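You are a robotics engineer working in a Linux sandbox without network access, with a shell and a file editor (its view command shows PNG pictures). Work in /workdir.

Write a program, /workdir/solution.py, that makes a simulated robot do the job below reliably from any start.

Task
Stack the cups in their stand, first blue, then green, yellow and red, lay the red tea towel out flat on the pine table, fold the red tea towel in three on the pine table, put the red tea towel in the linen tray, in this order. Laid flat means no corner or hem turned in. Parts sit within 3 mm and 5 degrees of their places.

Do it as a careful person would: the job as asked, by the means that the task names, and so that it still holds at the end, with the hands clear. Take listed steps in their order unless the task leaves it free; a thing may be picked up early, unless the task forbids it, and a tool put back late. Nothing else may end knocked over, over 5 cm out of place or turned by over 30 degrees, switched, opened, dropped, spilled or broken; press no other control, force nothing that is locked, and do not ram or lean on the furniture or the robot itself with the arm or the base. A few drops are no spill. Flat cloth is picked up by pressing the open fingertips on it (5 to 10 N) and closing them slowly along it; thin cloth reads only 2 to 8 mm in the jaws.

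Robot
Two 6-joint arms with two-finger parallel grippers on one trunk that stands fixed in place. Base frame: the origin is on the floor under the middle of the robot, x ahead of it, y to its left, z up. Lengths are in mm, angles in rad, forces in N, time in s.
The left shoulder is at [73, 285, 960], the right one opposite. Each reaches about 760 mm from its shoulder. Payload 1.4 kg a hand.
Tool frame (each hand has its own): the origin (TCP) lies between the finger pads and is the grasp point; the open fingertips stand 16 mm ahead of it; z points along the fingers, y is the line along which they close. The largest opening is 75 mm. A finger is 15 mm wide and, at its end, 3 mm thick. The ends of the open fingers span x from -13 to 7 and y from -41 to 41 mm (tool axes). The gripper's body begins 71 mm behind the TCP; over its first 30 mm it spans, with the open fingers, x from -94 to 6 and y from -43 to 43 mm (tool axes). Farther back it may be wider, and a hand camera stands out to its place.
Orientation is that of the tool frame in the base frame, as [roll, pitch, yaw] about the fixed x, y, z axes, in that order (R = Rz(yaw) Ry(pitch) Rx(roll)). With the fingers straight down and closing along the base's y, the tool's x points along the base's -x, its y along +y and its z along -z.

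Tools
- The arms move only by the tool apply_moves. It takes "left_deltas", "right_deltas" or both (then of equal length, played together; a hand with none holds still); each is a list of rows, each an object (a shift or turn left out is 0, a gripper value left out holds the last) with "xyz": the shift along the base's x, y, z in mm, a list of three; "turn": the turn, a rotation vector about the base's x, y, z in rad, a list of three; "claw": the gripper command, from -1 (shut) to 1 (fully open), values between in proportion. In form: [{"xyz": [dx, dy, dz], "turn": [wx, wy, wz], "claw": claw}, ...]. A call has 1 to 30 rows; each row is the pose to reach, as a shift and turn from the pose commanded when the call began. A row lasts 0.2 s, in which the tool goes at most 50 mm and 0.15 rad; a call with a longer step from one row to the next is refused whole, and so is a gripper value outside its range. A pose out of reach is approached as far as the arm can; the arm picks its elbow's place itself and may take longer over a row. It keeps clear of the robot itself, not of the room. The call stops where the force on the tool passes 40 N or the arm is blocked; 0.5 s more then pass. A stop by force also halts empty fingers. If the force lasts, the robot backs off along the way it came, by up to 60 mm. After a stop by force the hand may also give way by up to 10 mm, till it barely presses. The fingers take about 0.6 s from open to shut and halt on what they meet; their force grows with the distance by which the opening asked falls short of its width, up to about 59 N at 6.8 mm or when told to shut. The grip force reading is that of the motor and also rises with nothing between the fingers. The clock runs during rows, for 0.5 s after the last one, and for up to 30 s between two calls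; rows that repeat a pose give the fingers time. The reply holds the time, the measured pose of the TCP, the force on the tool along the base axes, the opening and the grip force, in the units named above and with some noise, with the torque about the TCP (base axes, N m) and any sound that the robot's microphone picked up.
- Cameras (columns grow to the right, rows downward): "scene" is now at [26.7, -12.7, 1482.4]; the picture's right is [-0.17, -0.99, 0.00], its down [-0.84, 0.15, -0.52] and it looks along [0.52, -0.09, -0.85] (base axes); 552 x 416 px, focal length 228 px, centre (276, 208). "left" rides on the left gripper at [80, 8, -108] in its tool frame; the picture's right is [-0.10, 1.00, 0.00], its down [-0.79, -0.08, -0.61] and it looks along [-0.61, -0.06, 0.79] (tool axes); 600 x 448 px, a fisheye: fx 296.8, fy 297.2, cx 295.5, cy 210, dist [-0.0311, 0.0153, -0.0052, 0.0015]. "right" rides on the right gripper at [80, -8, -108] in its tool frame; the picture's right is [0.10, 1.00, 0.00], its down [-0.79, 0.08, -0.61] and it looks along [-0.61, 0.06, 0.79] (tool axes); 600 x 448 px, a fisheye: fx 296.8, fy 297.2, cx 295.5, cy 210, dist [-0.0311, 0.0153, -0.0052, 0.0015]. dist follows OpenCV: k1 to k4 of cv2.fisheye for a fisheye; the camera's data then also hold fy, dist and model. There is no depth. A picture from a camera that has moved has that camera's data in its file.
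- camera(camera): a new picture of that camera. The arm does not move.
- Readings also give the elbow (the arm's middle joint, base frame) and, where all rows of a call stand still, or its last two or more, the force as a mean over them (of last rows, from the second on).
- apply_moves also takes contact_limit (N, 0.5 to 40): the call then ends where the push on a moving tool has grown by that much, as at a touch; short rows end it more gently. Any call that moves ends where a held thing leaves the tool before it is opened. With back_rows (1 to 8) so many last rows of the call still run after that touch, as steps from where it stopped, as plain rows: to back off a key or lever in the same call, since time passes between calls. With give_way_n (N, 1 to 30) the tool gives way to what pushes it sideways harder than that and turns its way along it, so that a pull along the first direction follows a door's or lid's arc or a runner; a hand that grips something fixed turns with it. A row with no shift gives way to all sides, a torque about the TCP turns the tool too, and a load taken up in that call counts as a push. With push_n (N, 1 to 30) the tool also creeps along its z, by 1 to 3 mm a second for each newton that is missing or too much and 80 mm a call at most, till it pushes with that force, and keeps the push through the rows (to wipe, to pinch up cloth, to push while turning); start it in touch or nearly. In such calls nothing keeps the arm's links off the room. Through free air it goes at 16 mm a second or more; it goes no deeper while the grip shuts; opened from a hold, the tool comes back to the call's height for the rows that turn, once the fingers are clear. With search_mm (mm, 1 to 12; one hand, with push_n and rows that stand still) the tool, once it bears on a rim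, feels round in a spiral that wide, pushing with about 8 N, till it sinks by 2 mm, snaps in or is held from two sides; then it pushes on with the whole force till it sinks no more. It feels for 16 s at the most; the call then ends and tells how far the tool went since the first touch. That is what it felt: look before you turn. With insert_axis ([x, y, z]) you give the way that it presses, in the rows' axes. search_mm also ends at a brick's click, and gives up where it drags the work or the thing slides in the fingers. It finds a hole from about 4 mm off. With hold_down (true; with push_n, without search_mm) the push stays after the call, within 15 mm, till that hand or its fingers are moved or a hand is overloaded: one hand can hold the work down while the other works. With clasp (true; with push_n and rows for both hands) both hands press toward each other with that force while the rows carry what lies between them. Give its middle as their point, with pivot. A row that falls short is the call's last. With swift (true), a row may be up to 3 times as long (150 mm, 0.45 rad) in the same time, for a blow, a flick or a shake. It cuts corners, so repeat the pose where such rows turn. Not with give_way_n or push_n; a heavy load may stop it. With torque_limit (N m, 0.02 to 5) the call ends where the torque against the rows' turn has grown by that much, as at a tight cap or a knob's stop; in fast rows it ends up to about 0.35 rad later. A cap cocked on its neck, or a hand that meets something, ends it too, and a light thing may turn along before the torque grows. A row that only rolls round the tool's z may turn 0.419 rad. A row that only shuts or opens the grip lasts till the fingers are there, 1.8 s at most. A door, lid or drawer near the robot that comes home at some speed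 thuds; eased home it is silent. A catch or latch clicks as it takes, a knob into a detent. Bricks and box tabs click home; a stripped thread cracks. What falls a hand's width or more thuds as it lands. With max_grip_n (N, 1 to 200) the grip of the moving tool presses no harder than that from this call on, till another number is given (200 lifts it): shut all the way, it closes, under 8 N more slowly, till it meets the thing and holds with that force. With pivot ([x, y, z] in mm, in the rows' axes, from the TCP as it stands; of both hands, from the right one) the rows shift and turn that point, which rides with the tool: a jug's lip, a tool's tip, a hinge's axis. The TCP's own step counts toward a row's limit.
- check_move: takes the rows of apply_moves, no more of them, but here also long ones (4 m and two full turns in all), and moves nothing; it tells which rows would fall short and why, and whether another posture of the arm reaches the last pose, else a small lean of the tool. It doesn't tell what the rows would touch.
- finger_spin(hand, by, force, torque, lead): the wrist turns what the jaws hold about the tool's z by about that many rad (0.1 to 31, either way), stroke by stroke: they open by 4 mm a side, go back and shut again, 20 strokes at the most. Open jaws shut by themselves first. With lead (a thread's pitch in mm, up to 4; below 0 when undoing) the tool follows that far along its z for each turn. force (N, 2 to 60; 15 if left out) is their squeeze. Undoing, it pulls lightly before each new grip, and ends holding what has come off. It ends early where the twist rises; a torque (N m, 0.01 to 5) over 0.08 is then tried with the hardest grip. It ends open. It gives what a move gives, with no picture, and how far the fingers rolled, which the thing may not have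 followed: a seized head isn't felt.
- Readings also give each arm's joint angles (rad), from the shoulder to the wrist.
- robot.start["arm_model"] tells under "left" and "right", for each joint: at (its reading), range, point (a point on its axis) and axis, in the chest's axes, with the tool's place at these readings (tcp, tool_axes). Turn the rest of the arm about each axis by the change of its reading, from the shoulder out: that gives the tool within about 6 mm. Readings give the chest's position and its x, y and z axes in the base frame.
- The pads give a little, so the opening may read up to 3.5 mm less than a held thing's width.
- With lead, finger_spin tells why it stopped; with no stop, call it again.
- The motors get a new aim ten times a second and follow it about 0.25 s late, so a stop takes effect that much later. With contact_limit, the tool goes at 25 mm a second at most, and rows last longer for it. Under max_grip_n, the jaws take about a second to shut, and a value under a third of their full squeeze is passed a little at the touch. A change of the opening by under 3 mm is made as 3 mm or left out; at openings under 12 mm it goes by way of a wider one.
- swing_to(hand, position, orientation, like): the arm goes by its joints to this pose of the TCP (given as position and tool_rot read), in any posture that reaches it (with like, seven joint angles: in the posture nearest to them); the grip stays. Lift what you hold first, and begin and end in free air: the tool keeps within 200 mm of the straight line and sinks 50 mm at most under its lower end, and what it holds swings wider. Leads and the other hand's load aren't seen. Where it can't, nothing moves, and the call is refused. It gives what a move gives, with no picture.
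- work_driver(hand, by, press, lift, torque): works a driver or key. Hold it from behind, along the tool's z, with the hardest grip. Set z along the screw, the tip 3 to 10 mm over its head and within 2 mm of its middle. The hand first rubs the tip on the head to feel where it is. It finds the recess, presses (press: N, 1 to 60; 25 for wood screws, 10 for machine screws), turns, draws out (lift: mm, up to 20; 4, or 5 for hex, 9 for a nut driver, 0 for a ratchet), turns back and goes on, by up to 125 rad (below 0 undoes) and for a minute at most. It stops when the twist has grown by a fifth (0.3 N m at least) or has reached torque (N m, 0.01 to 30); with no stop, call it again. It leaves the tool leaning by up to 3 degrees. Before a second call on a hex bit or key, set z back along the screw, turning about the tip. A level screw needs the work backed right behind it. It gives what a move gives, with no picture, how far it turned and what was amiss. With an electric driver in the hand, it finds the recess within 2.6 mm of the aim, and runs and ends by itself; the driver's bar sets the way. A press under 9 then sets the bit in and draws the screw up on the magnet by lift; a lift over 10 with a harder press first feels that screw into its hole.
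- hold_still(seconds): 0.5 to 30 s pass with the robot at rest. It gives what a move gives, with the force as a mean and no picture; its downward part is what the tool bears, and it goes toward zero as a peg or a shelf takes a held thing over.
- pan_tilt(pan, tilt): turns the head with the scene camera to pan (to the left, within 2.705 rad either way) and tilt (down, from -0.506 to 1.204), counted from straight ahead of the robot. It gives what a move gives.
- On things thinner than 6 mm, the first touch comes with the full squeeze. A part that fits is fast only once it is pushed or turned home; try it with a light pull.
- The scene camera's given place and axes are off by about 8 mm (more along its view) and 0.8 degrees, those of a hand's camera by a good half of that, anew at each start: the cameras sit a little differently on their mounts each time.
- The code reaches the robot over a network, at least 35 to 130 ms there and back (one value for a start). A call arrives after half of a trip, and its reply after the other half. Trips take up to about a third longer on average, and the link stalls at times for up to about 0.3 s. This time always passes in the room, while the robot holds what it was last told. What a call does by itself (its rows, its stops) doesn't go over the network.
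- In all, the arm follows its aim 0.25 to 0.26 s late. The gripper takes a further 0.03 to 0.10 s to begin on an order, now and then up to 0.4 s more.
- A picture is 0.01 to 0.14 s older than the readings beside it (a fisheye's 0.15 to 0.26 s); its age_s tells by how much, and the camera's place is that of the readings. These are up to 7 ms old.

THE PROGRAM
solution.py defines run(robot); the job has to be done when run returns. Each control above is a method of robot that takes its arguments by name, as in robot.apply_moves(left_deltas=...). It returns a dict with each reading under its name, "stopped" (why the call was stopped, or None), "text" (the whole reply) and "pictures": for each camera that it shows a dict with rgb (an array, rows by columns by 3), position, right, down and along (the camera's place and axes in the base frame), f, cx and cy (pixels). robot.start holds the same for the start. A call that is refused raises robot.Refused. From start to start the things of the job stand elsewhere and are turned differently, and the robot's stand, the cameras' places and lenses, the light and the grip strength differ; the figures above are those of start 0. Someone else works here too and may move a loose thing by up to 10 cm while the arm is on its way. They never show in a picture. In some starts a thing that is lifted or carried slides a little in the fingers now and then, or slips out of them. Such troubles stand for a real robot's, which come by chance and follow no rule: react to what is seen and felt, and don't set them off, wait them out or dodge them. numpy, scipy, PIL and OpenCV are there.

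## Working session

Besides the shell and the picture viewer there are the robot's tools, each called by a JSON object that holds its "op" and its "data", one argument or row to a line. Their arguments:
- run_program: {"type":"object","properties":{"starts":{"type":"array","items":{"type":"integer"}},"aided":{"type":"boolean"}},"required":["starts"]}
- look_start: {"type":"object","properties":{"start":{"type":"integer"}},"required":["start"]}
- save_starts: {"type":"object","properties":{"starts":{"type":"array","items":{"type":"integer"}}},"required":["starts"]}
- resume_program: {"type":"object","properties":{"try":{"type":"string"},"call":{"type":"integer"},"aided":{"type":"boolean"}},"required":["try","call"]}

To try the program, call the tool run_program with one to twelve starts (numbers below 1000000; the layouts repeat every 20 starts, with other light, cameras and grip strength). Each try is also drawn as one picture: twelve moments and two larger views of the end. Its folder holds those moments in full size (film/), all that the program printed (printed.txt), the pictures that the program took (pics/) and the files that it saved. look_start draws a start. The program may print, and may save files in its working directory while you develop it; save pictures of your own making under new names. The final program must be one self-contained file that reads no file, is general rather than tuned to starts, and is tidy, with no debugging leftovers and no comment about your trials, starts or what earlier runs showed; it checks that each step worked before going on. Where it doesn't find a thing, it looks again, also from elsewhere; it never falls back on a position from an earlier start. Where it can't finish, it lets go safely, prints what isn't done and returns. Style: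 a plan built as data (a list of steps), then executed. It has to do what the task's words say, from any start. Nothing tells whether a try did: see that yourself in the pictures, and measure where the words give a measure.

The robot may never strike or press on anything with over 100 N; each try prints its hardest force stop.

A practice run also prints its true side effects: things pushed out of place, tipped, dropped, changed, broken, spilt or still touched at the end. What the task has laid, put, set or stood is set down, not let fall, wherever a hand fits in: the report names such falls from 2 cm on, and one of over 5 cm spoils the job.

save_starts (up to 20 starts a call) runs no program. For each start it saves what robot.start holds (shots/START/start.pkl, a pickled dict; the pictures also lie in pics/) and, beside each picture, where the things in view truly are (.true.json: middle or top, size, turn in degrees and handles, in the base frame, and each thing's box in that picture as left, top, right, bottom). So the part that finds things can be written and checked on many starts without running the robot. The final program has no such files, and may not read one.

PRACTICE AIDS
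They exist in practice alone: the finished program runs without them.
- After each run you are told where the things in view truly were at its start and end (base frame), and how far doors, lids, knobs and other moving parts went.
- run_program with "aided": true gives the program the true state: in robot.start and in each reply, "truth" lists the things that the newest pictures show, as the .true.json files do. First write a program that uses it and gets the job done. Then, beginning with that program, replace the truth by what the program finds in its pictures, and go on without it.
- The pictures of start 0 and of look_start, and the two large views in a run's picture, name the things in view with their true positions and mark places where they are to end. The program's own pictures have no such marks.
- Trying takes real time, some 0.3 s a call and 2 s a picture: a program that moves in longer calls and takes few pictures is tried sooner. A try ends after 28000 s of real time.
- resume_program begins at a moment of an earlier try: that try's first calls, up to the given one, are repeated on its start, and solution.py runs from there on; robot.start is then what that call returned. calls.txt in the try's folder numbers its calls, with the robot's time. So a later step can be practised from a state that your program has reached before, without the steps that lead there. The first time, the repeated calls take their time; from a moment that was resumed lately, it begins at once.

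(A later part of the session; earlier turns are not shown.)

View /workdir/runs/012_start6/film.png

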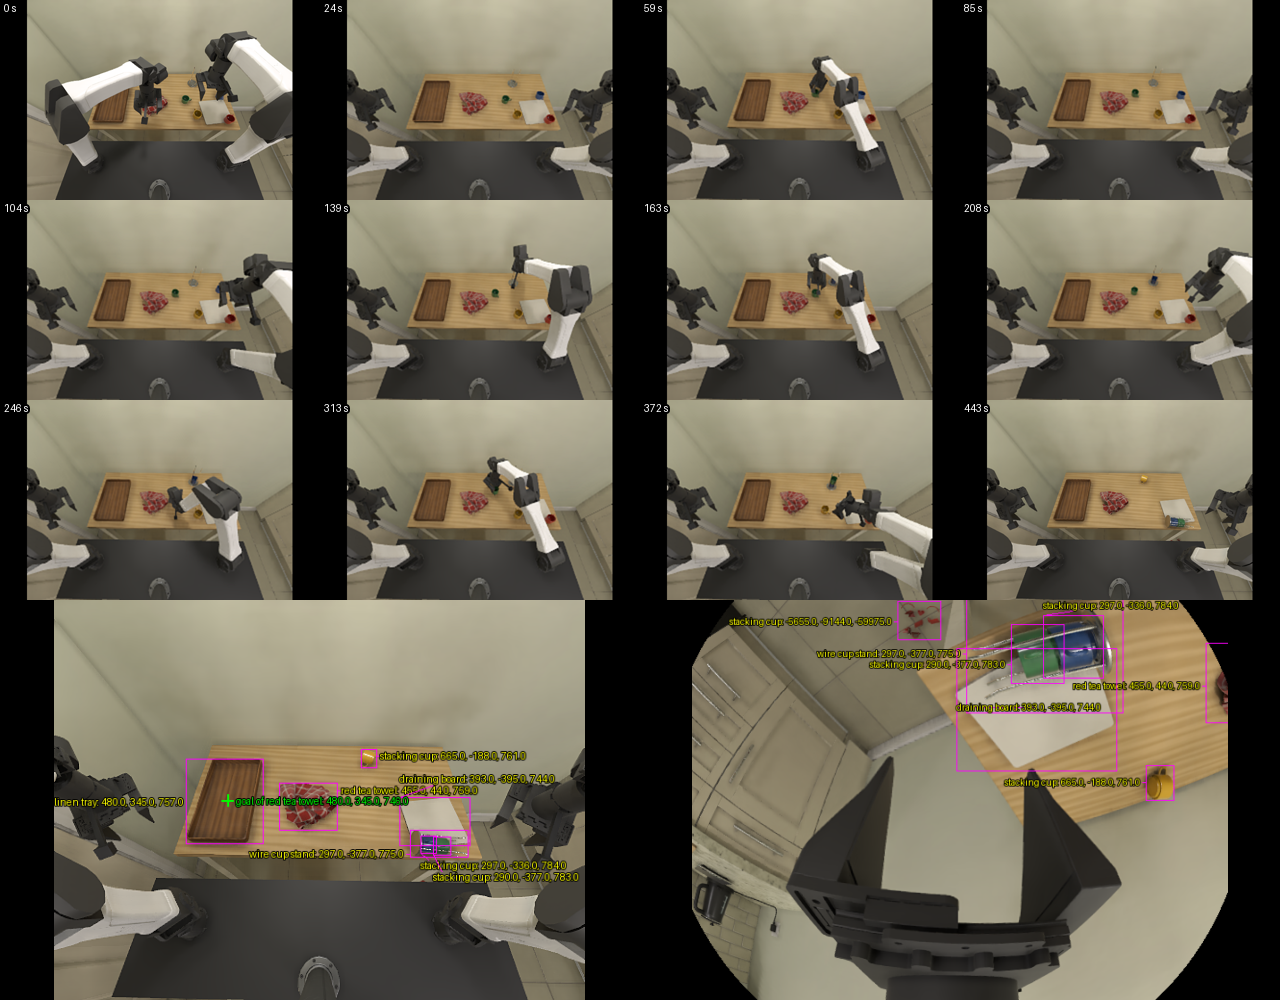

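```bash
cd /workdir; wc -l src/*.py dev/*.py; cat src/a_geometry.py src/b_view.py
```

```text
   137 src/a_geometry.py
   166 src/b_view.py
   236 src/c_calibration.py
   340 src/d_things.py
    97 src/e_room.py
   173 src/f_motion.py
   101 src/g_worker.py
   290 src/h_cups.py
    60 dev/ba.py
    42 dev/base0.py
    22 dev/calcheck.py
   104 dev/calib.py
    13 dev/cam0.py
    38 dev/e1.py
    16 dev/e2.py
    11 dev/e3.py
    36 dev/harness.py
    32 dev/jointfit.py
     6 dev/jointfit_g.py
    40 dev/kin.py
    38 dev/load.py
    13 dev/mont.py
    38 dev/overlay.py
    30 dev/plancheck.py
    24 dev/pnp.py
    26 dev/thingcheck.py
  2129 total
"""Stack four cups in their stand, then spread, fold and put away a tea towel.

Lengths are in mm and angles in rad. "World" poses are the robot's readings corrected by a
calibration that the program makes against the table at the start of the job.
"""
from dataclasses import dataclass, field
from functools import lru_cache
from itertools import combinations, product

import cv2
import numpy as np
from scipy import ndimage
from scipy.optimize import least_squares
from scipy.spatial.distance import cdist
from scipy.spatial.transform import Rotation

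HANDS = ("left", "right")
UP = np.array([0.0, 0.0, 1.0])
deg = np.radians


class Failure(Exception):
    """A step could not be done."""


# ---------------------------------------------------------------- geometry

def rot(vector):
    return cv2.Rodrigues(np.asarray(vector, float))[0]


def rot_z(angle):
    return rot([0.0, 0.0, angle])


def turn_of(matrix):
    return Rotation.from_matrix(matrix).as_rotvec()


def wrap(angle):
    return (angle + np.pi) % (2 * np.pi) - np.pi


def unit(vector):
    vector = np.asarray(vector, float)
    return vector / (np.linalg.norm(vector, axis=-1, keepdims=True) + 1e-12)


def length(vector):
    return np.linalg.norm(vector, axis=-1)


def heading(angle):
    return np.array([np.cos(angle), np.sin(angle), 0.0])


def bearing(vector):
    return float(np.arctan2(vector[1], vector[0]))


def at_height(point, z):
    return np.array([point[0], point[1], z], float)


def tool(yaw, lean=0.0):
    """Tool axes with the fingers down, swung by lean towards the heading yaw (camera behind)."""
    return rot_z(yaw) @ rot([0.0, -lean, 0.0]) @ np.diag([-1.0, 1.0, -1.0])


def between(a, b, share):
    """The pose that lies the given share of the way from pose a to pose b."""
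    return a[0] + share * (b[0] - a[0]), rot(share * turn_of(b[1] @ a[1].T)) @ a[1]


# ---------------------------------------------------------------- arm kinematics

SHOULDER = {"left": np.array([60.0, 300.0, 960.0]), "right": np.array([60.0, -300.0, 960.0])}
SHOULDER_OUT, UPPER_ARM, FOREARM, FOREARM_BEND = 20.0, 264.0, 252.2, 0.2402
WRIST, HAND_ALONG, HAND_ACROSS = 73.9, 166.4, 44.0
JOINT_LOW = np.array([-2.58, -1.536, 0.42, -1.536, -1.536, -2.059])
JOINT_HIGH = np.array([2.58, 2.059, 3.054, 1.536, 1.536, 2.059])
JOINT_FRICTION = np.array([0.0067, 0.012, 0.012, 0.010, 0.007, 0.006])
SHOULDER_PLAY = 0.0027


def chain(hand, q):
    """Points on the six joint axes, those axes, and the tool's position and axes."""
    out, side = heading(q[0]), heading(q[0] + np.pi / 2)

    def link(angle):
        return np.sin(angle) * out + np.cos(angle) * UP

    pitch = q[1] + q[2] + q[3]
    shoulder = SHOULDER[hand] + SHOULDER_OUT * out
    elbow = shoulder + UPPER_ARM * link(q[1])
    wrist = elbow + FOREARM * link(q[1] + q[2] - FOREARM_BEND)
    centre = wrist + WRIST * link(pitch)
    level = link(pitch + np.pi / 2)
    z = np.cos(q[4]) * link(pitch) + np.sin(q[4]) * side
    across = np.cos(q[4]) * side - np.sin(q[4]) * link(pitch)
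    x = np.cos(q[5]) * level + np.sin(q[5]) * across
    y = np.cos(q[5]) * across - np.sin(q[5]) * level
    points = np.array([SHOULDER[hand], shoulder, elbow, wrist, centre, centre])
    axes = np.array([UP, side, side, side, -level, z])
    return points, axes, centre + HAND_ALONG * z + HAND_ACROSS * x, np.array([x, y, z]).T


def forward(hand, q):
    return chain(hand, q)[2:]


def jacobian(hand, q):
    points, axes, position, _ = chain(hand, q)
    return np.vstack([np.cross(axes, position - points).T, axes.T])


def inverse(hand, position, axes):
    """Joint angles for a tool pose; past the arm's reach the elbow angle runs out of range."""
    centre = position - HAND_ALONG * axes[:, 2] - HAND_ACROSS * axes[:, 0] - SHOULDER[hand]
    yaw = bearing(centre)
    x, _, z = (rot_z(-yaw) @ axes).T
    pitch = np.arctan2(z[0], z[2]) % (2 * np.pi)
    out = np.hypot(centre[0], centre[1]) - SHOULDER_OUT - WRIST * np.sin(pitch)
    up = centre[2] - WRIST * np.cos(pitch)
    cosine = (out ** 2 + up ** 2 - UPPER_ARM ** 2 - FOREARM ** 2) / (2 * UPPER_ARM * FOREARM)
    bend = np.arccos(np.clip(cosine, -1, 1))
    lift = np.arctan2(out, up) - np.arctan2(FOREARM * np.sin(bend), UPPER_ARM + FOREARM * np.cos(bend))
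    level = np.array([np.cos(pitch), 0.0, -np.sin(pitch)])
    swing = np.arcsin(np.clip(z[1], -1, 1))
    across = np.array([-z[1] * np.sin(pitch), np.cos(swing), -z[1] * np.cos(pitch)])
    elbow = bend + FOREARM_BEND
    return np.array([yaw, lift, elbow - max(cosine - 1, 0), pitch - lift - elbow, swing,
                     np.arctan2(x @ across, x @ level)])


def joint_margin(q):
    return float(min((q - JOINT_LOW).min(), (JOINT_HIGH - q).min()))


# ---------------------------------------------------------------- pictures

WOOD_CHROMA = np.array([0.215, 0.375])
FINGER_TIP = np.array([5.0, 39.3, 16.0])


def sample(image, pixels, outside=0.0):
    """Bilinear samples of an image at pixel positions of any shape."""
    flat = np.nan_to_num(np.asarray(pixels, np.float32), nan=-9.0).reshape(-1, 2)
    padded = np.resize(flat, (-(-len(flat) // 1024), 1024, 2))
    values = cv2.remap(image, np.clip(padded, -9, 3000), None, cv2.INTER_LINEAR,
                       borderValue=(outside,) * 4)
    return values.reshape(-1, *image.shape[2:])[:len(flat)].reshape(pixels.shape[:-1] + image.shape[2:])


def blur(image, sigma):
    return cv2.GaussianBlur(image, (0, 0), sigma)


def ramp(values, low, high):
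    return np.clip((values - low) / (high - low), 0, 1).astype(np.float32)


class View:
    """One picture, with the pose of its camera in the world."""

    def __init__(self, name, picture, arm=None):
        self.name, self.picture = name, picture
        if arm:
            self.q, self.opening, self.tool, self.read_tool = arm.q, arm.opening, arm.pose, arm.reading
        self.fisheye = picture.get("model") == "fisheye"
        self.focal = np.array([picture["f"], picture.get("fy", picture["f"])], float)
        self.centre = np.array([picture["cx"], picture["cy"]], float)
        u, _, vt = np.linalg.svd(np.array([picture[k] for k in ("right", "down", "along")], float).T)
        self.given = np.array(picture["position"], float), u @ vt
        self.position, self.axes = self.given
        self.rgb = np.asarray(picture["rgb"])
        logs = np.log(blur(self.rgb.astype(np.float32), 0.6) + 8)
        self.light = logs.mean(2)
        self.raw_chroma = np.dstack([logs[..., 0] - logs[..., 1], logs[..., 1] - logs[..., 2]])
        self.chroma, self.scores = self.raw_chroma, {}
        self.clear = self.lens()

    def lens(self):
        """1 where the lens shows anything."""
        rim = 1.045 * self.focal[0] if self.fisheye else np.inf
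        return (length(self.pixel_grid() - self.centre) < rim).astype(np.float32)

    def pixel_grid(self):
        return np.dstack(np.meshgrid(*map(np.arange, self.light.shape[::-1]))).astype(np.float32)

    def bent(self, angle):
        square, k = angle * angle, self.picture["dist"]
        return angle * (1 + square * (k[0] + square * (k[1] + square * (k[2] + square * k[3]))))

    def project(self, points):
        local = (np.asarray(points, float) - self.position) @ self.axes
        if not self.fisheye:
            return self.centre + self.focal * local[..., :2] / np.maximum(local[..., 2:], 1.0)
        radius = length(local[..., :2])[..., None] + 1e-9
        return self.centre + self.focal * self.bent(np.arctan2(radius, local[..., 2:])) * local[..., :2] / radius

    def own_rays(self, pixels):
        """Unit rays through pixels, in the camera's axes."""
        flat = (np.asarray(pixels, float) - self.centre) / self.focal
        depth = np.ones(flat.shape[:-1] + (1,))
        if self.fisheye:
            radius = length(flat)[..., None] + 1e-9
            angle = radius.copy()
            for _ in range(4):
                angle += radius - self.bent(angle)
            flat, depth = flat / radius * np.sin(angle), np.cos(angle)
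        return unit(np.concatenate([flat, depth], -1))

    def rays(self, pixels):
        return self.own_rays(pixels) @ self.axes.T

    def on_plane(self, pixels, z):
        rays = self.rays(pixels)
        return self.position + rays * (z - self.position[2]) / np.minimum(rays[..., 2:], -1e-3)

    def look(self, image, points, outside=0.0):
        return sample(image, self.project(points), outside)

    def sees(self, points):
        return self.look(self.clear, points) > 0.99

    def features(self):
        return np.dstack([0.7 * self.light, 1.5 * self.chroma])

    def normals(self, points, outward):
        """Pixels of outline points and the outline's unit normals there, pointing outward.

        outward holds two world vectors for each point: the tangent, and a way out of the shape."""
        pixels = self.project(points)
        tangent = unit(self.project(points + outward[:, 0]) - pixels)
        normal = np.c_[-tangent[:, 1], tangent[:, 0]]
        away = ((self.project(points + outward[:, 1]) - pixels) * normal).sum(1)
        return pixels, normal * np.where(away < 0, -1, 1)[:, None]

    def cover(self, points, grow=0):
        """Mask of the convex hull of world points."""
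        mask = np.zeros(self.light.shape, np.uint8)
        pixels = np.clip(self.project(points.reshape(-1, 3)), -2000, 2000)
        cv2.fillConvexPoly(mask, cv2.convexHull(np.round(pixels * 8).astype(np.int32)), 1, shift=3)
        return cv2.dilate(mask, np.ones((2 * grow + 1,) * 2, np.uint8)) > 0

    def mask_gripper(self, position, axes):
        """Marks the pixels that this camera's own hand covers."""
        self.clear = self.lens()
        for part in gripper_parts(self.opening)[:5]:
            self.clear[self.cover(position + lattice(part, 15.0) @ axes.T, 3)] = 0


def box(xs, ys, zs):
    return np.array([[x, y, z] for x in xs for y in ys for z in zs], float)


def lattice(corners, step):
    """Points at most a step apart on all lines between the corners of a convex part."""
    lines = [np.linspace(a, b, int(length(a - b) / step) + 2) for a, b in combinations(corners, 2)]
    return np.vstack(lines)


def gripper_parts(opening):
    """Corners of the hand's convex parts in tool axes: fingers, palm, wrist, camera and its stalk."""
    tip = np.array([[7, 0, 16], [7, 3, 16], [-3, 0, 16], [-3, 3, 16], [8, 0, -8], [7, 9, -8], [-26, 0, -8], [-26, 6, -8]])
    root = np.array([[8, 0, -8], [7, 9, -8], [-26, 0, -8], [-26, 6, -8], [9, 0, -66], [9, 27, -58], [8, 20, -36],
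                     [-92, 0, -54], [-92, 24, -54]])
    fingers = [(part + [0, opening / 2, 0]) * [1, side, 1] for part in (tip, root) for side in (1, -1)]
    return fingers + [box((6, -94), (-45, 45), (-66, -88)), box((-14, -128), (-45, 45), (-140, -215)),
                      box((-14, -93), (-32, 32), (-85, -140)),
                      np.array([[x, y, z] for x, z in ((91, -107), (102, -123), (84, -140), (68, -119)) for y in (-22, 22)]),
                      box((-14, 75), (-12, 12), (-121, -129))]


def strongest_step(profiles, offsets, sharpness=0.3):
    """Where each sampled profile of edge strength peaks, and how strongly."""
    index = (profiles * np.exp(-sharpness * (offsets / offsets[-1]) ** 2)).argmax(1)
    inside = (index > 0) & (index < len(offsets) - 1)
    return offsets[index], profiles[np.arange(len(index)), index] * inside


def finger_tip_pixels(views):
    """Pixels of the open fingertips, from pictures with differing backgrounds; None if unclear."""
    view = views[0]
    light = np.max([np.log(blur(v.rgb.astype(np.float32), 0.7).max(2) + 8) for v in views], 0)
    position, axes = view.tool
    shifts = np.dstack(np.meshgrid(*[np.arange(-14, 14.1, 0.5)] * 2)).reshape(-1, 1, 2)
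    found = []
    for side in (1, -1):
        outline = np.array([[-9, -1.2, 0], [0, -1.2, 0], [0, 1.2, 0], [-2, 7.5, -17]]) * [1, side, 1]
        tip = FINGER_TIP * [1, side, 1]
        corners = view.project(position + (tip + outline) @ axes.T)
        points, normals = [], []
        for a, b, count in zip(corners, corners[1:], (10, 8, 10)):
            points += [a + (b - a) * t for t in np.linspace(0.15, 0.85, count)]
            normals += [unit([b[1] - a[1], a[0] - b[0]]) * side] * count
        points, normals = np.array(points) + shifts, 1.5 * np.array(normals)
        score = np.clip(sample(light, points + normals) - sample(light, points - normals), -0.2, 1.5).mean(1)
        if score.max() < 0.15:
            return None
        found.append(view.project(position + axes @ tip) + shifts[score.argmax(), 0])
    return np.array(found)
```

```bash
cd /workdir; cat src/c_calibration.py src/d_things.py
```

```text
# ---------------------------------------------------------------- table and calibration

TABLE_Z, TABLE_HALF, TABLE_SLAB = 740.0, np.array([251.0, 513.0]), 16.0
WRIST_PLAY = np.array([0, 0, 0, 0, 0.007, 0])


@dataclass
class Slab:
    """A rectangle lying level: the table, the draining board or the tray."""
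    centre: np.ndarray
    yaw: float
    half: np.ndarray
    top: float

    def local(self, points):
        return ((np.asarray(points, float) - at_height(self.centre, 0)) @ rot_z(self.yaw))[..., :2]

    def world(self, points, z=None):
        points = np.asarray(points, float)
        flat = np.concatenate([points, np.zeros(points.shape[:-1] + (1,))], -1)
        return flat @ rot_z(self.yaw).T + at_height(self.centre, self.top if z is None else z)

    def outside(self, points):
        """Signed level distance of points from the rim; negative within it."""
        over = np.abs(self.local(points)) - self.half
        return length(np.maximum(over, 0)) + np.minimum(over.max(-1), 0)

    def rim(self, step, trim=10.0):
        """Local points along the four sides, and the outward direction at each."""
        points, outward = [], []
        for axis in (0, 1):
            along = np.arange(trim - self.half[1 - axis], self.half[1 - axis] - trim, step)
            for sign in (1, -1):
                normal = np.eye(2)[axis] * sign
                points.append(normal * self.half + along[:, None] * np.eye(2)[1 - axis])
                outward.append(np.tile(normal, (len(along), 1)))
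        return np.vstack(points), np.vstack(outward)

    def grid(self, step, inset=0.0):
        spans = [np.arange(inset - h, h - inset + 0.01, step) for h in self.half]
        return self.world(np.stack(np.meshgrid(*spans, indexing="ij"), -1))


def best_rectangle(view, image, centre, span, half, z, yaws, step=4.0):
    """The rectangle of the given size whose rim shows the strongest steps in the image."""
    size = np.round(np.asarray(half) / step).astype(int)
    best = (-np.inf, None)
    for yaw in yaws:
        area = Slab(centre, yaw, np.asarray(span, float), z)
        grid = area.grid(step)
        plan = view.look(image, grid)
        seen = ndimage.minimum_filter(view.look(view.clear, grid), 3)
        score = 0
        for axis in (0, 1):
            steps = np.minimum(length(np.gradient(plan, axis=axis)), 0.1) * seen
            lines = ndimage.uniform_filter1d(steps, 2 * size[1 - axis], 1 - axis, mode="constant")
            lines = ndimage.maximum_filter1d(lines, 3, axis) + lines
            score = score + np.roll(lines, size[axis], axis) + np.roll(lines, -size[axis], axis)
        inner = np.s_[size[0]:-size[0], size[1]:-size[1]]
        index = np.unravel_index(score[inner].argmax(), score[inner].shape)
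        if score[inner][index] > best[0]:
            best = (score[inner][index], Slab(grid[inner][index][:2], yaw, np.asarray(half, float), z))
    return best[1]


def wood_tint(views, table):
    """How far a camera's colours are off, judged by the pine top; none if that is washed out."""
    grid = table.grid(15.0, 40.0).reshape(-1, 3)
    chroma = np.vstack([v.look(v.raw_chroma, grid[v.sees(grid)]) for v in views])
    bright = np.vstack([v.look(v.rgb, grid[v.sees(grid)]) for v in views]).max(1)
    if np.mean(bright >= 250) > 0.5:
        return np.zeros(2, np.float32)
    chroma = chroma[bright < 250]
    middle = np.median(chroma, 0)
    for radius in (0.25, 0.15):
        middle = np.median(chroma[length(chroma - middle) < max(radius, np.percentile(length(chroma - middle), 30))], 0)
    return (middle - WOOD_CHROMA).astype(np.float32)


def table_edges(view, table, reach):
    """Points of the table's rim in this view: table-local place, height, pixel found, normal."""
    local, outward = table.rim(10.0)
    outward = np.c_[outward, np.zeros(len(local))] @ rot_z(table.yaw).T
    points = table.world(local)
    facing = ((view.position - points) * outward).sum(1) > 0
    points[facing, 2] -= TABLE_SLAB
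    pixels, normals = view.normals(points, np.stack([np.cross(UP, outward), outward], 1))
    grid = table.grid(15.0, 40.0).reshape(-1, 3)
    warmth = view.raw_chroma.sum(2)
    wood = np.median(view.look(warmth, grid[view.sees(grid)])) if view.sees(grid).any() else 0.0
    offsets = np.arange(-reach, reach + 0.1, 0.25 if reach < 6 else 1.0)
    probes = pixels[:, None] + offsets[:, None] * normals[:, None]
    width = (1.0 if reach < 6 else 2.5) * normals[:, None]
    warmth = blur(np.minimum(warmth, wood + 0.1), 0.7)
    drop = sample(warmth, probes - width) - sample(warmth, probes + width)
    drop *= (sample(view.clear, probes - 3 * width) > 0.99) * (sample(view.clear, probes + 3 * width) > 0.99)
    offset, strength = strongest_step(drop, offsets)
    keep = (strength > 0.05) & view.sees(points)
    return local[keep], points[keep, 2], (pixels + offset[:, None] * normals)[keep], normals[keep]


def shared_points(views, table):
    """Rays to the same spots in pairs of views, matched in plan views of the table."""
    grid = Slab(table.centre, 0.0, table.half + 50, TABLE_Z + 10).grid(1.5)
    sift = cv2.SIFT_create(contrastThreshold=0.016, edgeThreshold=5)
    spots = []
    for view in views:
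        plan = view.look(view.light, grid)
        plan = np.clip((plan - blur(plan, 12)) * 200 + 128, 0, 255).astype(np.uint8)
        usable = ndimage.minimum_filter(view.look(view.clear, grid), 9) > 0.99
        usable &= length(grid - view.position) < 2.3 * (view.position[2] - TABLE_Z)
        keys = [cv2.KeyPoint(*place, size, 0.0, 0.0, octave) for place, size, octave in
                sorted({(k.pt, k.size, k.octave) for k in sift.detect(plan, usable.astype(np.uint8))})]
        if len(keys) > 10:
            keys, looks = sift.compute(plan, keys)
            spots.append((view, sample(grid.astype(np.float32), np.array([k.pt for k in keys])), looks))
    pairs = []
    for (a, here, looks_a), (b, there, looks_b) in combinations(spots, 2):
        unlike = np.where(cdist(here, there) < 90, cdist(looks_a, looks_b), 1e4)
        best, two = unlike.argmin(1), np.partition(unlike, 1, 1)
        good = (two[:, 0] < np.minimum(0.75 * two[:, 1], 280)) & (unlike.argmin(0)[best] == np.arange(len(here)))
        if good.sum() >= 4:
            pairs.append((a, unit(here[good] - a.position) @ a.axes, b, unit(there[best[good]] - b.position) @ b.axes))
    return pairs


def ray_gaps(a, rays_a, b, rays_b):
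    """By how much pairs of rays miss each other over the table, in pixels."""
    slope_a, slope_b = (rays / rays[:, 2:] for rays in (rays_a @ a.axes.T, rays_b @ b.axes.T))
    gap = (a.position + slope_a * (TABLE_Z - a.position[2])) - (b.position + slope_b * (TABLE_Z - b.position[2]))
    drift = slope_a - slope_b
    height = np.clip(-(gap * drift).sum(1) / (drift * drift).sum(1), -25, 90)
    pixel = np.hypot(*[length(slope) ** 1.5 * (v.position[2] - TABLE_Z) / v.focal[0] for v, slope in ((a, slope_a), (b, slope_b))])
    return (gap + height[:, None] * drift)[:, :2] / pixel[:, None]


class Calibration:
    """Joint offsets and displacement of both arms, errors of the camera mounts, and colour casts."""
    SCENE_SPREAD = np.r_[4.0, 4.0, 8.0, deg([0.45, 0.45, 0.45])]
    ARM_SPREAD = np.r_[3.0, 3.0, 6.0, deg([0.3, 0.3, 0.3]), deg([0.4, 0.6, 1.0, 3.0, 2.5, 3.0]), 3.0, 3.0, 5.0]
    POSTURE = np.array([0.0, 0.1, 1.75, 1.0, 0.0, 0.0])

    def __init__(self):
        self.mount = {name: np.zeros(6) for name in ("scene",) + HANDS}
        self.joints = {hand: np.zeros(6) for hand in HANDS}
        self.shift = {hand: np.zeros(3) for hand in HANDS}
        self.tint = {name: np.zeros(2, np.float32) for name in self.mount}

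    def pose(self, hand, q):
        """World pose of the tool at joint readings; the hand's weight takes up the wrist's play."""
        position, axes = forward(hand, q + self.joints[hand] - WRIST_PLAY * np.tanh(q / 0.08))
        return position + self.shift[hand], axes

    def readings(self, hand, pose):
        q = inverse(hand, pose[0] - self.shift[hand], pose[1]) - self.joints[hand]
        return q + WRIST_PLAY * np.tanh(q / 0.08)

    def place(self, view):
        """Sets the world pose of a view's camera."""
        position, axes = view.given
        position, axes = position + axes @ self.mount[view.name][:3], axes @ rot(self.mount[view.name][3:])
        if view.name in HANDS:
            view.tool = self.pose(view.name, view.q)
            turn = view.tool[1] @ view.read_tool[1].T
            position, axes = view.tool[0] + turn @ (position - view.read_tool[0]), turn @ axes
        view.position, view.axes = position, axes

    def finish(self, view):
        self.place(view)
        view.chroma, view.scores = view.raw_chroma - self.tint[view.name], {}
        if view.name in HANDS:
            view.mask_gripper(*view.tool)
        return view

    def solve(self, views, table):
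        """Adjusts everything, the table's place too, till all views agree on the table's rim.

        Returns the share of rim points that agree within a pixel, for each camera."""
        tips = {}
        for hand in HANDS:
            own = [v for v in views if v.name == hand]
            tips[hand] = own[0], finger_tip_pixels(own)
        spread = np.r_[self.SCENE_SPREAD, self.ARM_SPREAD, self.ARM_SPREAD, 40, 40, 0.1]
        first = np.r_[table.centre, table.yaw]
        pairs = shared_points(views, table)

        def apply(scaled):
            values = scaled * spread
            self.mount["scene"] = values[:6]
            for hand, part in zip(HANDS, values[6:36].reshape(2, 15)):
                self.mount[hand], self.joints[hand] = part[:6], part[6:12]
                self.shift[hand] = (part[12:] + forward(hand, self.POSTURE)[0]
                                    - forward(hand, self.POSTURE + part[6:12])[0])
            table.centre, table.yaw = first[:2] + values[36:38], first[2] + values[38]
            for view in views:
                self.place(view)

        def misses(edges):
            return [((v.project(table.world(local, 0.0) + z[:, None] * UP) - pixels) * normals).sum(1)
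                    for v, (local, z, pixels, normals) in zip(views, edges)]

        def residuals(scaled, edges, scale):
            apply(scaled)
            parts = [scaled]
            for miss in misses(edges):
                parts.append(0.5 * np.sign(miss) * np.sqrt(np.log1p((miss / scale) ** 2)))
            for pair in pairs:
                gaps = ray_gaps(*pair) / (0.5 * scale)
                square = (gaps * gaps).sum(1, keepdims=True) + 1e-9
                parts.append((gaps * np.sqrt(np.log1p(square) / square)).ravel())
            for view, pixels in tips.values():
                if pixels is not None:
                    position, axes = view.tool
                    ends = position + (FINGER_TIP * [[1, 1, 1], [1, -1, 1]]) @ axes.T
                    parts.append((view.project(ends) - pixels).ravel() / 0.5)
            return np.concatenate(parts)

        scaled = np.zeros(len(spread))
        for scale in (20.0, 8.0, 3.0):
            scaled = least_squares(residuals, scaled, args=([], scale), max_nfev=6).x
        apply(scaled)
        for reach in (14, 8, 4, 3):
            edges = [table_edges(v, table, reach if v.fisheye else min(reach, 8)) for v in views]
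            scaled = least_squares(residuals, scaled, args=(edges, max(reach / 5, 0.8)), max_nfev=6).x
            apply(scaled)
        agree = {}
        for name in self.mount:
            own = [v for v in views if v.name == name]
            self.tint[name] = wood_tint(own, table)
            miss = np.concatenate([m for v, m in zip(views, misses(edges)) if v.name == name])
            agree[name] = np.sum(np.abs(miss) < 1.0) / max(len(miss), 60)
        for view in views:
            self.finish(view)
        return agree


# ---------------------------------------------------------------- cups, stand, board and tray

CUP_CHROMA = {"blue": (-0.29, -0.5), "green": (-0.63, 0.63), "yellow": (0.3, 1.6), "red": (1.1, 0.25)}
NEUTRAL_CHROMA = np.array([0.12, 0.25])
CUP_RADIUS, CUP_HEIGHT, CUP_PITCH, HANDLE_TUBE = 27.0, 46.0, 39.0, 2.7
HANDLE_LINE = np.array([[r, 0, z] for r, z in ((29, 38.5), (33, 38.5), (37, 38.2), (41, 36.5), (43.5, 33), (44.3, 29),
                                               (44.3, 25), (43.5, 21.5), (41, 18.3), (37, 16.8), (33, 16.5), (29, 16.5))])
STAND_RADIUS, STAND_FLOOR, STAND_HEIGHT, WIRE_RADIUS = 40.0, 6.0, 151.0, 2.0
WIRE_PROFILE = ((6.0, 32.0), (135.0, 32.0), (151.0, 36.5))
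BOARD_HALF, BOARD_TOP = np.array([95.0, 90.0]), TABLE_Z + 8
TRAY_HALF, TRAY_FLOOR, TRAY_TOP = np.array([175.0, 100.0]), TABLE_Z + 6, TABLE_Z + 35


def rings(profile, count=48):
    """Points on a surface of revolution given as (radius, height) pairs."""
    angles = np.linspace(0, 2 * np.pi, count, endpoint=False)
    return np.vstack([np.c_[r * np.cos(angles), r * np.sin(angles), np.full(count, z)] for r, z in profile])


CUP_BODY = rings(((21.5, 0), (22.8, 1.3), (26, 7), (26.6, 8.5), (26.6, 45), (25.7, 46)))
CUP_MOUTH = rings(((24.3, 45.2),))
HANDLE_TURNS = deg(np.arange(0, 360, 2))
STAND_DISC = rings(((39.5, 0), (40, 1), (40, 4), (38, 6)))


def wire_points(heights):
    """Points of the stand's four wires at the given heights, in the stand's axes."""
    radii = np.interp(heights, *np.transpose(WIRE_PROFILE))
    return np.array([heading(np.pi / 4 + k * np.pi / 2) * radii[:, None] + UP * heights[:, None] for k in range(4)])


@dataclass
class Body:
    """A cup or the stand: the middle of its foot and its axes. A cup's x points to its handle,
    the stand's x to a gap between two wires. match is the share of its outline that was seen."""
    position: np.ndarray
    axes: np.ndarray = field(default_factory=lambda: np.eye(3))
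    match: float = 0.0

    def world(self, points):
        return self.position + np.asarray(points, float) @ self.axes.T

    def local(self, points):
        return (points - self.position) @ self.axes

    @property
    def yaw(self):
        return bearing(self.axes[:, 0])

    @property
    def tilt(self):
        return float(np.arccos(np.clip(self.axes[2, 2], -1, 1)))


def colour_score(view, colour):
    """Per pixel, from 0 to 1: how much it looks like the glaze of that cup."""
    if colour not in view.scores:
        target = np.array(CUP_CHROMA[colour]) - NEUTRAL_CHROMA
        along, across = np.moveaxis((view.chroma - NEUTRAL_CHROMA) @ np.array([target, [target[1], -target[0]]]).T, 2, 0)
        view.scores[colour] = ramp((along - np.abs(across)) / (target @ target), 0.1, 0.7)
    return view.scores[colour]


def warmth(view):
    """Per pixel, 0 on grey things and 1 on the pine top or anything more colourful."""
    if "warmth" not in view.scores:
        grid = Slab(np.array([500.0, 0.0]), 0.0, np.array([200.0, 450.0]), TABLE_Z).grid(12.0)
        strength = length(view.chroma - [0.03, 0.06]).astype(np.float32)
        seen = view.look(strength, grid[view.sees(grid)])
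        wood = np.clip(np.median(seen), 0.2, 0.45) if len(seen) > 50 else 0.37
        view.scores["warmth"] = ramp(strength / wood, 0.3, 0.95)
    return view.scores["warmth"]


def plan_of(views, image_of, grid, heights):
    """Plan view of the table: at each cell the least score over the heights, averaged over the views."""
    total, weight = 0, 1e-3
    for view in views:
        layers = [np.dstack([grid[..., :2], np.full(grid.shape[:2], z)]) for z in heights]
        seen = np.all([view.sees(layer) for layer in layers], 0) * unit(view.position - grid)[..., 2] ** 2
        total = total + seen * np.min([view.look(image_of(view), layer) for layer in layers], 0)
        weight = weight + seen
    return total / weight, weight > 0.05


def find_spot(plan, grid, inner, gap, outer):
    """The cell where a disc of high scores stands out most from the ring round it, and by how much."""
    step = length(grid[1, 0] - grid[0, 0])
    span = np.arange(-int(outer / step), int(outer / step) + 1) * step
    radius = np.hypot(*np.meshgrid(span, span))
    disc, ring = radius <= inner, (radius >= gap) & (radius <= outer)
    contrast = cv2.filter2D(plan.astype(np.float32), -1, (disc / disc.sum() - ring / ring.sum()).astype(np.float32))
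    index = np.unravel_index(contrast.argmax(), contrast.shape)
    return grid[index], float(contrast[index])


def outline(view, points, count):
    """Evenly spaced world points on the outline of a convex body, their pixels and outward normals."""
    pixels = view.project(points)
    order = cv2.convexHull(pixels.astype(np.float32), returnPoints=False).ravel()
    order = np.r_[order, order[0]]
    sides = np.diff(pixels[order], axis=0)
    way = np.r_[0, np.cumsum(length(sides))]
    spots = (np.arange(count) + 0.5) * way[-1] / count
    found = np.array([np.interp(spots, way, points[order, k]) for k in range(3)]).T
    tangents = unit(sides[np.searchsorted(way, spots) - 1])
    return found, view.project(found), np.c_[tangents[:, 1], -tangents[:, 0]]


def probe(pixels, normals, reach):
    offsets = np.arange(-reach, reach + 0.1, 0.25)
    return offsets, pixels[:, None] + offsets[:, None] * normals[:, None]


def outline_marks(view, image, clear, points, reach, least=0.25, count=72):
    """Where the image drops across a convex body's outline: world points, pixels found, normals."""
    found, pixels, normals = outline(view, points, count)
    offsets, probes = probe(pixels, normals, reach)
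    width = (1.2 + reach / 8) * normals[:, None]
    drop = sample(image, probes - width) - sample(image, probes + width)
    drop *= (sample(clear, probes - width) > 0.99) * (sample(clear, probes + width) > 0.99)
    offset, strength = strongest_step(drop, offsets)
    keep = (strength > least) & (sample(clear, pixels) > 0.99)
    return found[keep], (pixels + offset[:, None] * normals)[keep], normals[keep], (sample(clear, pixels) > 0.99).sum()


def fit_body(prior, spread, views, marks_of, reaches=(7.0, 4.0, 2.0, 1.5), pivot=None):
    """Moves a body till its model agrees with the marks found in the views.

    spread holds the prior's uncertainty along and about the body's own axes; reaches are in mm."""
    pivot = np.zeros(3) if pivot is None else pivot

    def moved(scaled):
        change = scaled * spread
        turn = rot(change[3:])
        return Body(prior.world(change[:3] + pivot - turn @ pivot), prior.axes @ turn)

    def misses(scaled, marks):
        body = moved(scaled)
        return np.concatenate([((v.project(body.world(points)) - pixels) * normals).sum(1)
                               for v, (points, pixels, normals) in zip(views, marks)])

    def residuals(scaled, marks, scale):
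        miss = misses(scaled, marks)
        return np.r_[scaled, 0.7 * np.sign(miss) * np.sqrt(np.log1p((miss / scale) ** 2))]

    scaled = np.zeros(6)
    for reach in reaches:
        body, marks, possible = moved(scaled), [], 0
        for view in views:
            size = view.focal[0] / length(body.position - view.position)
            points, pixels, normals, count = marks_of(view, body, max(2.0, reach * size))
            marks.append((body.local(points), pixels, normals))
            possible += count
        scaled = least_squares(residuals, scaled, args=(marks, max(0.7, reach / 3)), max_nfev=8).x
    body = moved(scaled)
    body.match = float((np.abs(misses(scaled, marks)) < max(1.5, 1.2 * size)).sum() / max(possible, 30))
    return body


def likeness(view, colour):
    """Per pixel, rising towards the colour of that cup; its steps show on any background."""
    if (colour, "like") not in view.scores:
        view.scores[colour, "like"] = -length(view.chroma - CUP_CHROMA[colour]).astype(np.float32)
    return view.scores[colour, "like"]


def cup_marks(colour):
    """Marks on a cup's outline and on the edge of its shaded inside."""
    def marks(view, cup, reach):
        outer = outline_marks(view, likeness(view, colour), view.clear, cup.world(CUP_BODY), reach, 0.1, 48)
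        if unit(view.position - cup.world(CUP_HEIGHT * UP)) @ cup.axes[:, 2] < 0.15:
            return outer
        inner = outline_marks(view, -view.light, view.clear, cup.world(CUP_MOUTH), min(reach, 5.0), 0.1)
        return [np.vstack(pair) for pair in zip(outer[:3], inner[:3])] + [outer[3] + inner[3]]
    return marks


def shift_to_mouth(cup, colour, view, doubt):
    """The cup moved level to where its mouth fits the picture best."""
    span = np.arange(-doubt, doubt + 0.1, 1.0)
    shifts = np.dstack(np.meshgrid(span, span, 0.0)).reshape(-1, 1, 3)

    def on_ring(image, radius):
        return view.look(image, cup.world(rings(((radius, CUP_HEIGHT),), 32)) + shifts)

    glaze, like = colour_score(view, colour), likeness(view, colour)
    step = np.clip(on_ring(view.light, 25.5) - on_ring(view.light, 21.5), -0.1, 0.3)
    step += 0.5 * np.clip(on_ring(like, 25.0) - on_ring(like, 30.0), -0.1, 0.3) + 0.2 * on_ring(glaze, 21.5)
    best = (step * on_ring(view.clear, 25.0)).mean(1).argmax()
    return Body(cup.position + shifts[best, 0], cup.axes)


def handle_scores(cup, colour, view):
    """For each turn of the cup, how well its handle would lie on a thin strip in the picture."""
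    size = view.focal[0] / length(cup.position - view.position)
    line = np.array([HANDLE_LINE[1:-1] @ rot_z(turn).T for turn in HANDLE_TURNS])
    points = cup.world(line).reshape(-1, 3)
    tangents = (np.gradient(line, axis=1) @ cup.axes.T).reshape(-1, 3)
    pixels, normals = view.normals(points, np.stack([unit(tangents), unit(tangents)], 1))
    aside = (HANDLE_TUBE * size * 1.3 + 1.5) * normals
    like = blur(likeness(view, colour), 0.4 + 0.6 * size)
    middle, left, right = (sample(like, pixels + side * aside, -9) for side in (0, 1, -1))
    ridge = np.clip(middle - (left + right) / 2 - 0.25 * np.abs(left - right), -0.05, 0.3)
    shown = sample(view.clear * ~view.cover(cup.world(CUP_BODY), int(1 + size)), pixels)
    before = view.look(view.clear * view.cover(cup.world(CUP_BODY)) * ~view.cover(cup.world(CUP_MOUTH), 2), points)
    before *= (points - cup.position) @ cup.axes[:, :2] @ cup.local(view.position)[:2] > 0
    return ((shown + 0.5 * before) * (ridge - 0.03)).reshape(line.shape[:2]).mean(1) * min(size, 2.0)


def turn_to_handle(cup, scores):
    best = ndimage.gaussian_filter1d(scores, 1.5, mode="wrap").argmax()
    return Body(cup.position, cup.axes @ rot_z(HANDLE_TURNS[best]), cup.match)


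def fit_cup(cup, colour, view, doubt=10.0, rise=3.0, tilt=0.06):
    """A cup's pose in one view, searched round the given one; its turn is kept."""
    cup = shift_to_mouth(cup, colour, view, doubt)
    spread = np.r_[4.0, 4.0, rise, tilt, tilt, 1e-4]
    return fit_body(cup, spread, [view], cup_marks(colour), (3.0, 2.0, 1.5), CUP_HEIGHT * UP)


def find_cup(colour, views, table):
    """A cup anywhere on the table, or None."""
    grid = table.grid(4.0, -30.0)
    plan, _ = plan_of(views, lambda view: colour_score(view, colour), grid, TABLE_Z + np.array([36, 48]))
    spot, contrast = find_spot(plan, grid, 24, 38, 52)
    if contrast < 0.15:
        return None
    rough = Body(at_height(spot, TABLE_Z + 3))
    views = [v for v in views if v.fisheye and v.sees(rough.world(CUP_BODY)).mean() > 0.8]
    fits = [(v, fit_cup(rough, colour, v, 14.0)) for v in views]
    fits = [(v, cup) for v, cup in fits if cup.match > 0.4]
    if not fits:
        return rough
    weights = [length(v.position - rough.position) ** -4 for v, _ in fits]
    mouth = np.average([cup.world(CUP_HEIGHT * UP) for _, cup in fits], 0, weights)
    axis = unit(np.average([cup.axes[:, 2] for _, cup in fits], 0, weights))
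    cup = Body(mouth - CUP_HEIGHT * axis, rot(np.cross(UP, axis)), max(cup.match for _, cup in fits))
    return turn_to_handle(cup, sum(handle_scores(fit, colour, v) for v, fit in fits))


def thin_things(view):
    """Per pixel, from 0 to 1: how much it stands out from the broad background, as a wire does."""
    if "thin" not in view.scores:
        off = np.log(view.rgb + np.float32(8)) - np.log(cv2.medianBlur(view.rgb, 25) + np.float32(8))
        off = blur(off, 0.7)
        contrast = np.abs(off.mean(2)) + 1.5 * np.abs(off[..., 0] - off[..., 2])
        view.scores["thin"] = ramp(cv2.morphologyEx(contrast, cv2.MORPH_CLOSE, np.ones((1, 3))), 0.05, 0.3)
    return view.scores["thin"]


def wire_scores(view, stands, clear):
    """For each candidate pose of the stand, how well its wires lie on thin things in the picture."""
    wires = wire_points(np.arange(18.0, STAND_HEIGHT, 5.0)).reshape(-1, 3)
    points = np.array([stand.world(wires) for stand in stands])
    aside = unit(np.cross(stands[0].position - view.position, UP))
    pixel = length(stands[0].position - view.position) / view.focal[0]
    thin = thin_things(view)
    on = np.mean([view.look(thin, points + share * WIRE_RADIUS * aside) for share in (-0.6, 0, 0.6)], 0)
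    off = np.minimum(*[view.look(thin, points + side * (WIRE_RADIUS + 2 * pixel) * aside) for side in (1, -1)])
    return ((on - off) * view.look(clear, points)).mean(1)


def clear_of(view, hidden):
    """1 where a picture shows neither the hand nor any of the convex point sets."""
    clear = view.clear.copy()
    for points in hidden:
        clear[view.cover(points, 3)] = 0
    return clear


def fit_wires(stand, views, hidden, shifts, turns):
    """The stand moved by the best of the shifts (in its own axes) and turns."""
    changes = list(product(shifts, turns))
    stands = [Body(stand.world(shift), stand.axes @ rot_z(turn)) for shift, turn in changes]
    scores = sum(wire_scores(view, stands, clear_of(view, hidden)) for view in views) / len(views)
    weights = np.exp((scores - scores.max()) / 0.006)
    best = stands[scores.argmax()]
    weights *= [abs(wrap(other.yaw - best.yaw)) < 0.15 for other in stands]
    turn = np.average([wrap(other.yaw - best.yaw) for other in stands], 0, weights)
    return Body(np.average([other.position for other in stands], 0, weights), best.axes @ rot_z(turn), scores.max())


def fit_disc(stand, views, hidden, doubt):
    """The stand's place by the rim of its grey disc."""
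    def marks(view, body, reach):
        return outline_marks(view, 1 - warmth(view), clear_of(view, hidden), body.world(STAND_DISC), reach)

    level = Body(at_height(stand.position, TABLE_Z), rot_z(stand.yaw))
    return fit_body(level, np.r_[doubt, doubt, 2.0, 1e-4, 1e-4, 1e-4], views, marks, (2.5 * doubt, doubt, 3.0, 2.0))


def find_stand(views, table, hidden=()):
    """The stand, by its grey disc, anywhere on the table; None if it is not seen."""
    grid = table.grid(3.0, 8.0)
    plan, seen = plan_of(views, lambda view: 1 - warmth(view), grid, [TABLE_Z + STAND_FLOOR])
    spot, contrast = find_spot(plan * seen, grid, 38, 45, 60)
    stand = Body(at_height(spot, TABLE_Z))
    views = [v for v in views if v.fisheye and v.sees(stand.world(STAND_DISC)).mean() > 0.7]
    if contrast < 0.15 or not views:
        return None
    views = sorted(views, key=lambda view: length(view.position - stand.position))[:5]
    fits = [fit_disc(stand, [view], hidden, 6.0) for view in views]
    turns = deg(np.arange(0, 90, 1.5))
    scores = sum(wire_scores(view, [Body(fit.position, rot_z(turn)) for turn in turns], clear_of(view, hidden))
                 for view, fit in zip(views, fits))
    turn = turns[ndimage.gaussian_filter1d(scores, 1.5, mode="wrap").argmax()]
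    return Body(np.median([fit.position for fit in fits], 0), rot_z(turn), np.median([fit.match for fit in fits]))


def find_slab(view, image, table, half, top):
    """The board or the tray: the rectangle of its size that the image fills best."""
    grid = table.grid(4.0, -40.0)
    plan = view.look(image, np.dstack([grid[..., :2], np.full(grid.shape[:2], top)])) * (table.outside(grid) < -6)
    span = np.arange(-55, 56) * 4.0
    cells = np.dstack(np.meshgrid(span, span, 0.0, indexing="ij"))
    best = (-np.inf, None)
    for yaw in deg(np.arange(-90, 90, 2)):
        outside = Slab(np.zeros(2), yaw, half, top).outside(cells)
        inner, ring = (outside < 0) & (outside > -25), (outside > 0) & (outside < 20)
        contrast = cv2.filter2D(plan.astype(np.float32), -1, (inner / inner.sum() - ring / ring.sum()).astype(np.float32))
        index = np.unravel_index(contrast.argmax(), contrast.shape)
        if contrast[index] > best[0]:
            best = (contrast[index], Slab(grid[index][:2], table.yaw + yaw, half, top))
    return best[1] if best[0] > 0.25 else None


def find_board(view, table):
    return find_slab(view, 1 - warmth(view), table, BOARD_HALF, BOARD_TOP)


def find_tray(view, table):
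    """The tray is darker than the pine round it, and brown."""
    grid = table.grid(8.0, 10.0)
    dark = ramp(np.percentile(view.look(view.light, grid), 60) - view.light, 0.2, 0.55)
    brown = 1 - ramp(length(view.chroma - [0.48, 0.49]), 0.25, 0.4)
    return find_slab(view, dark * brown, table, TRAY_HALF, (TRAY_FLOOR + TRAY_TOP) / 2)
```

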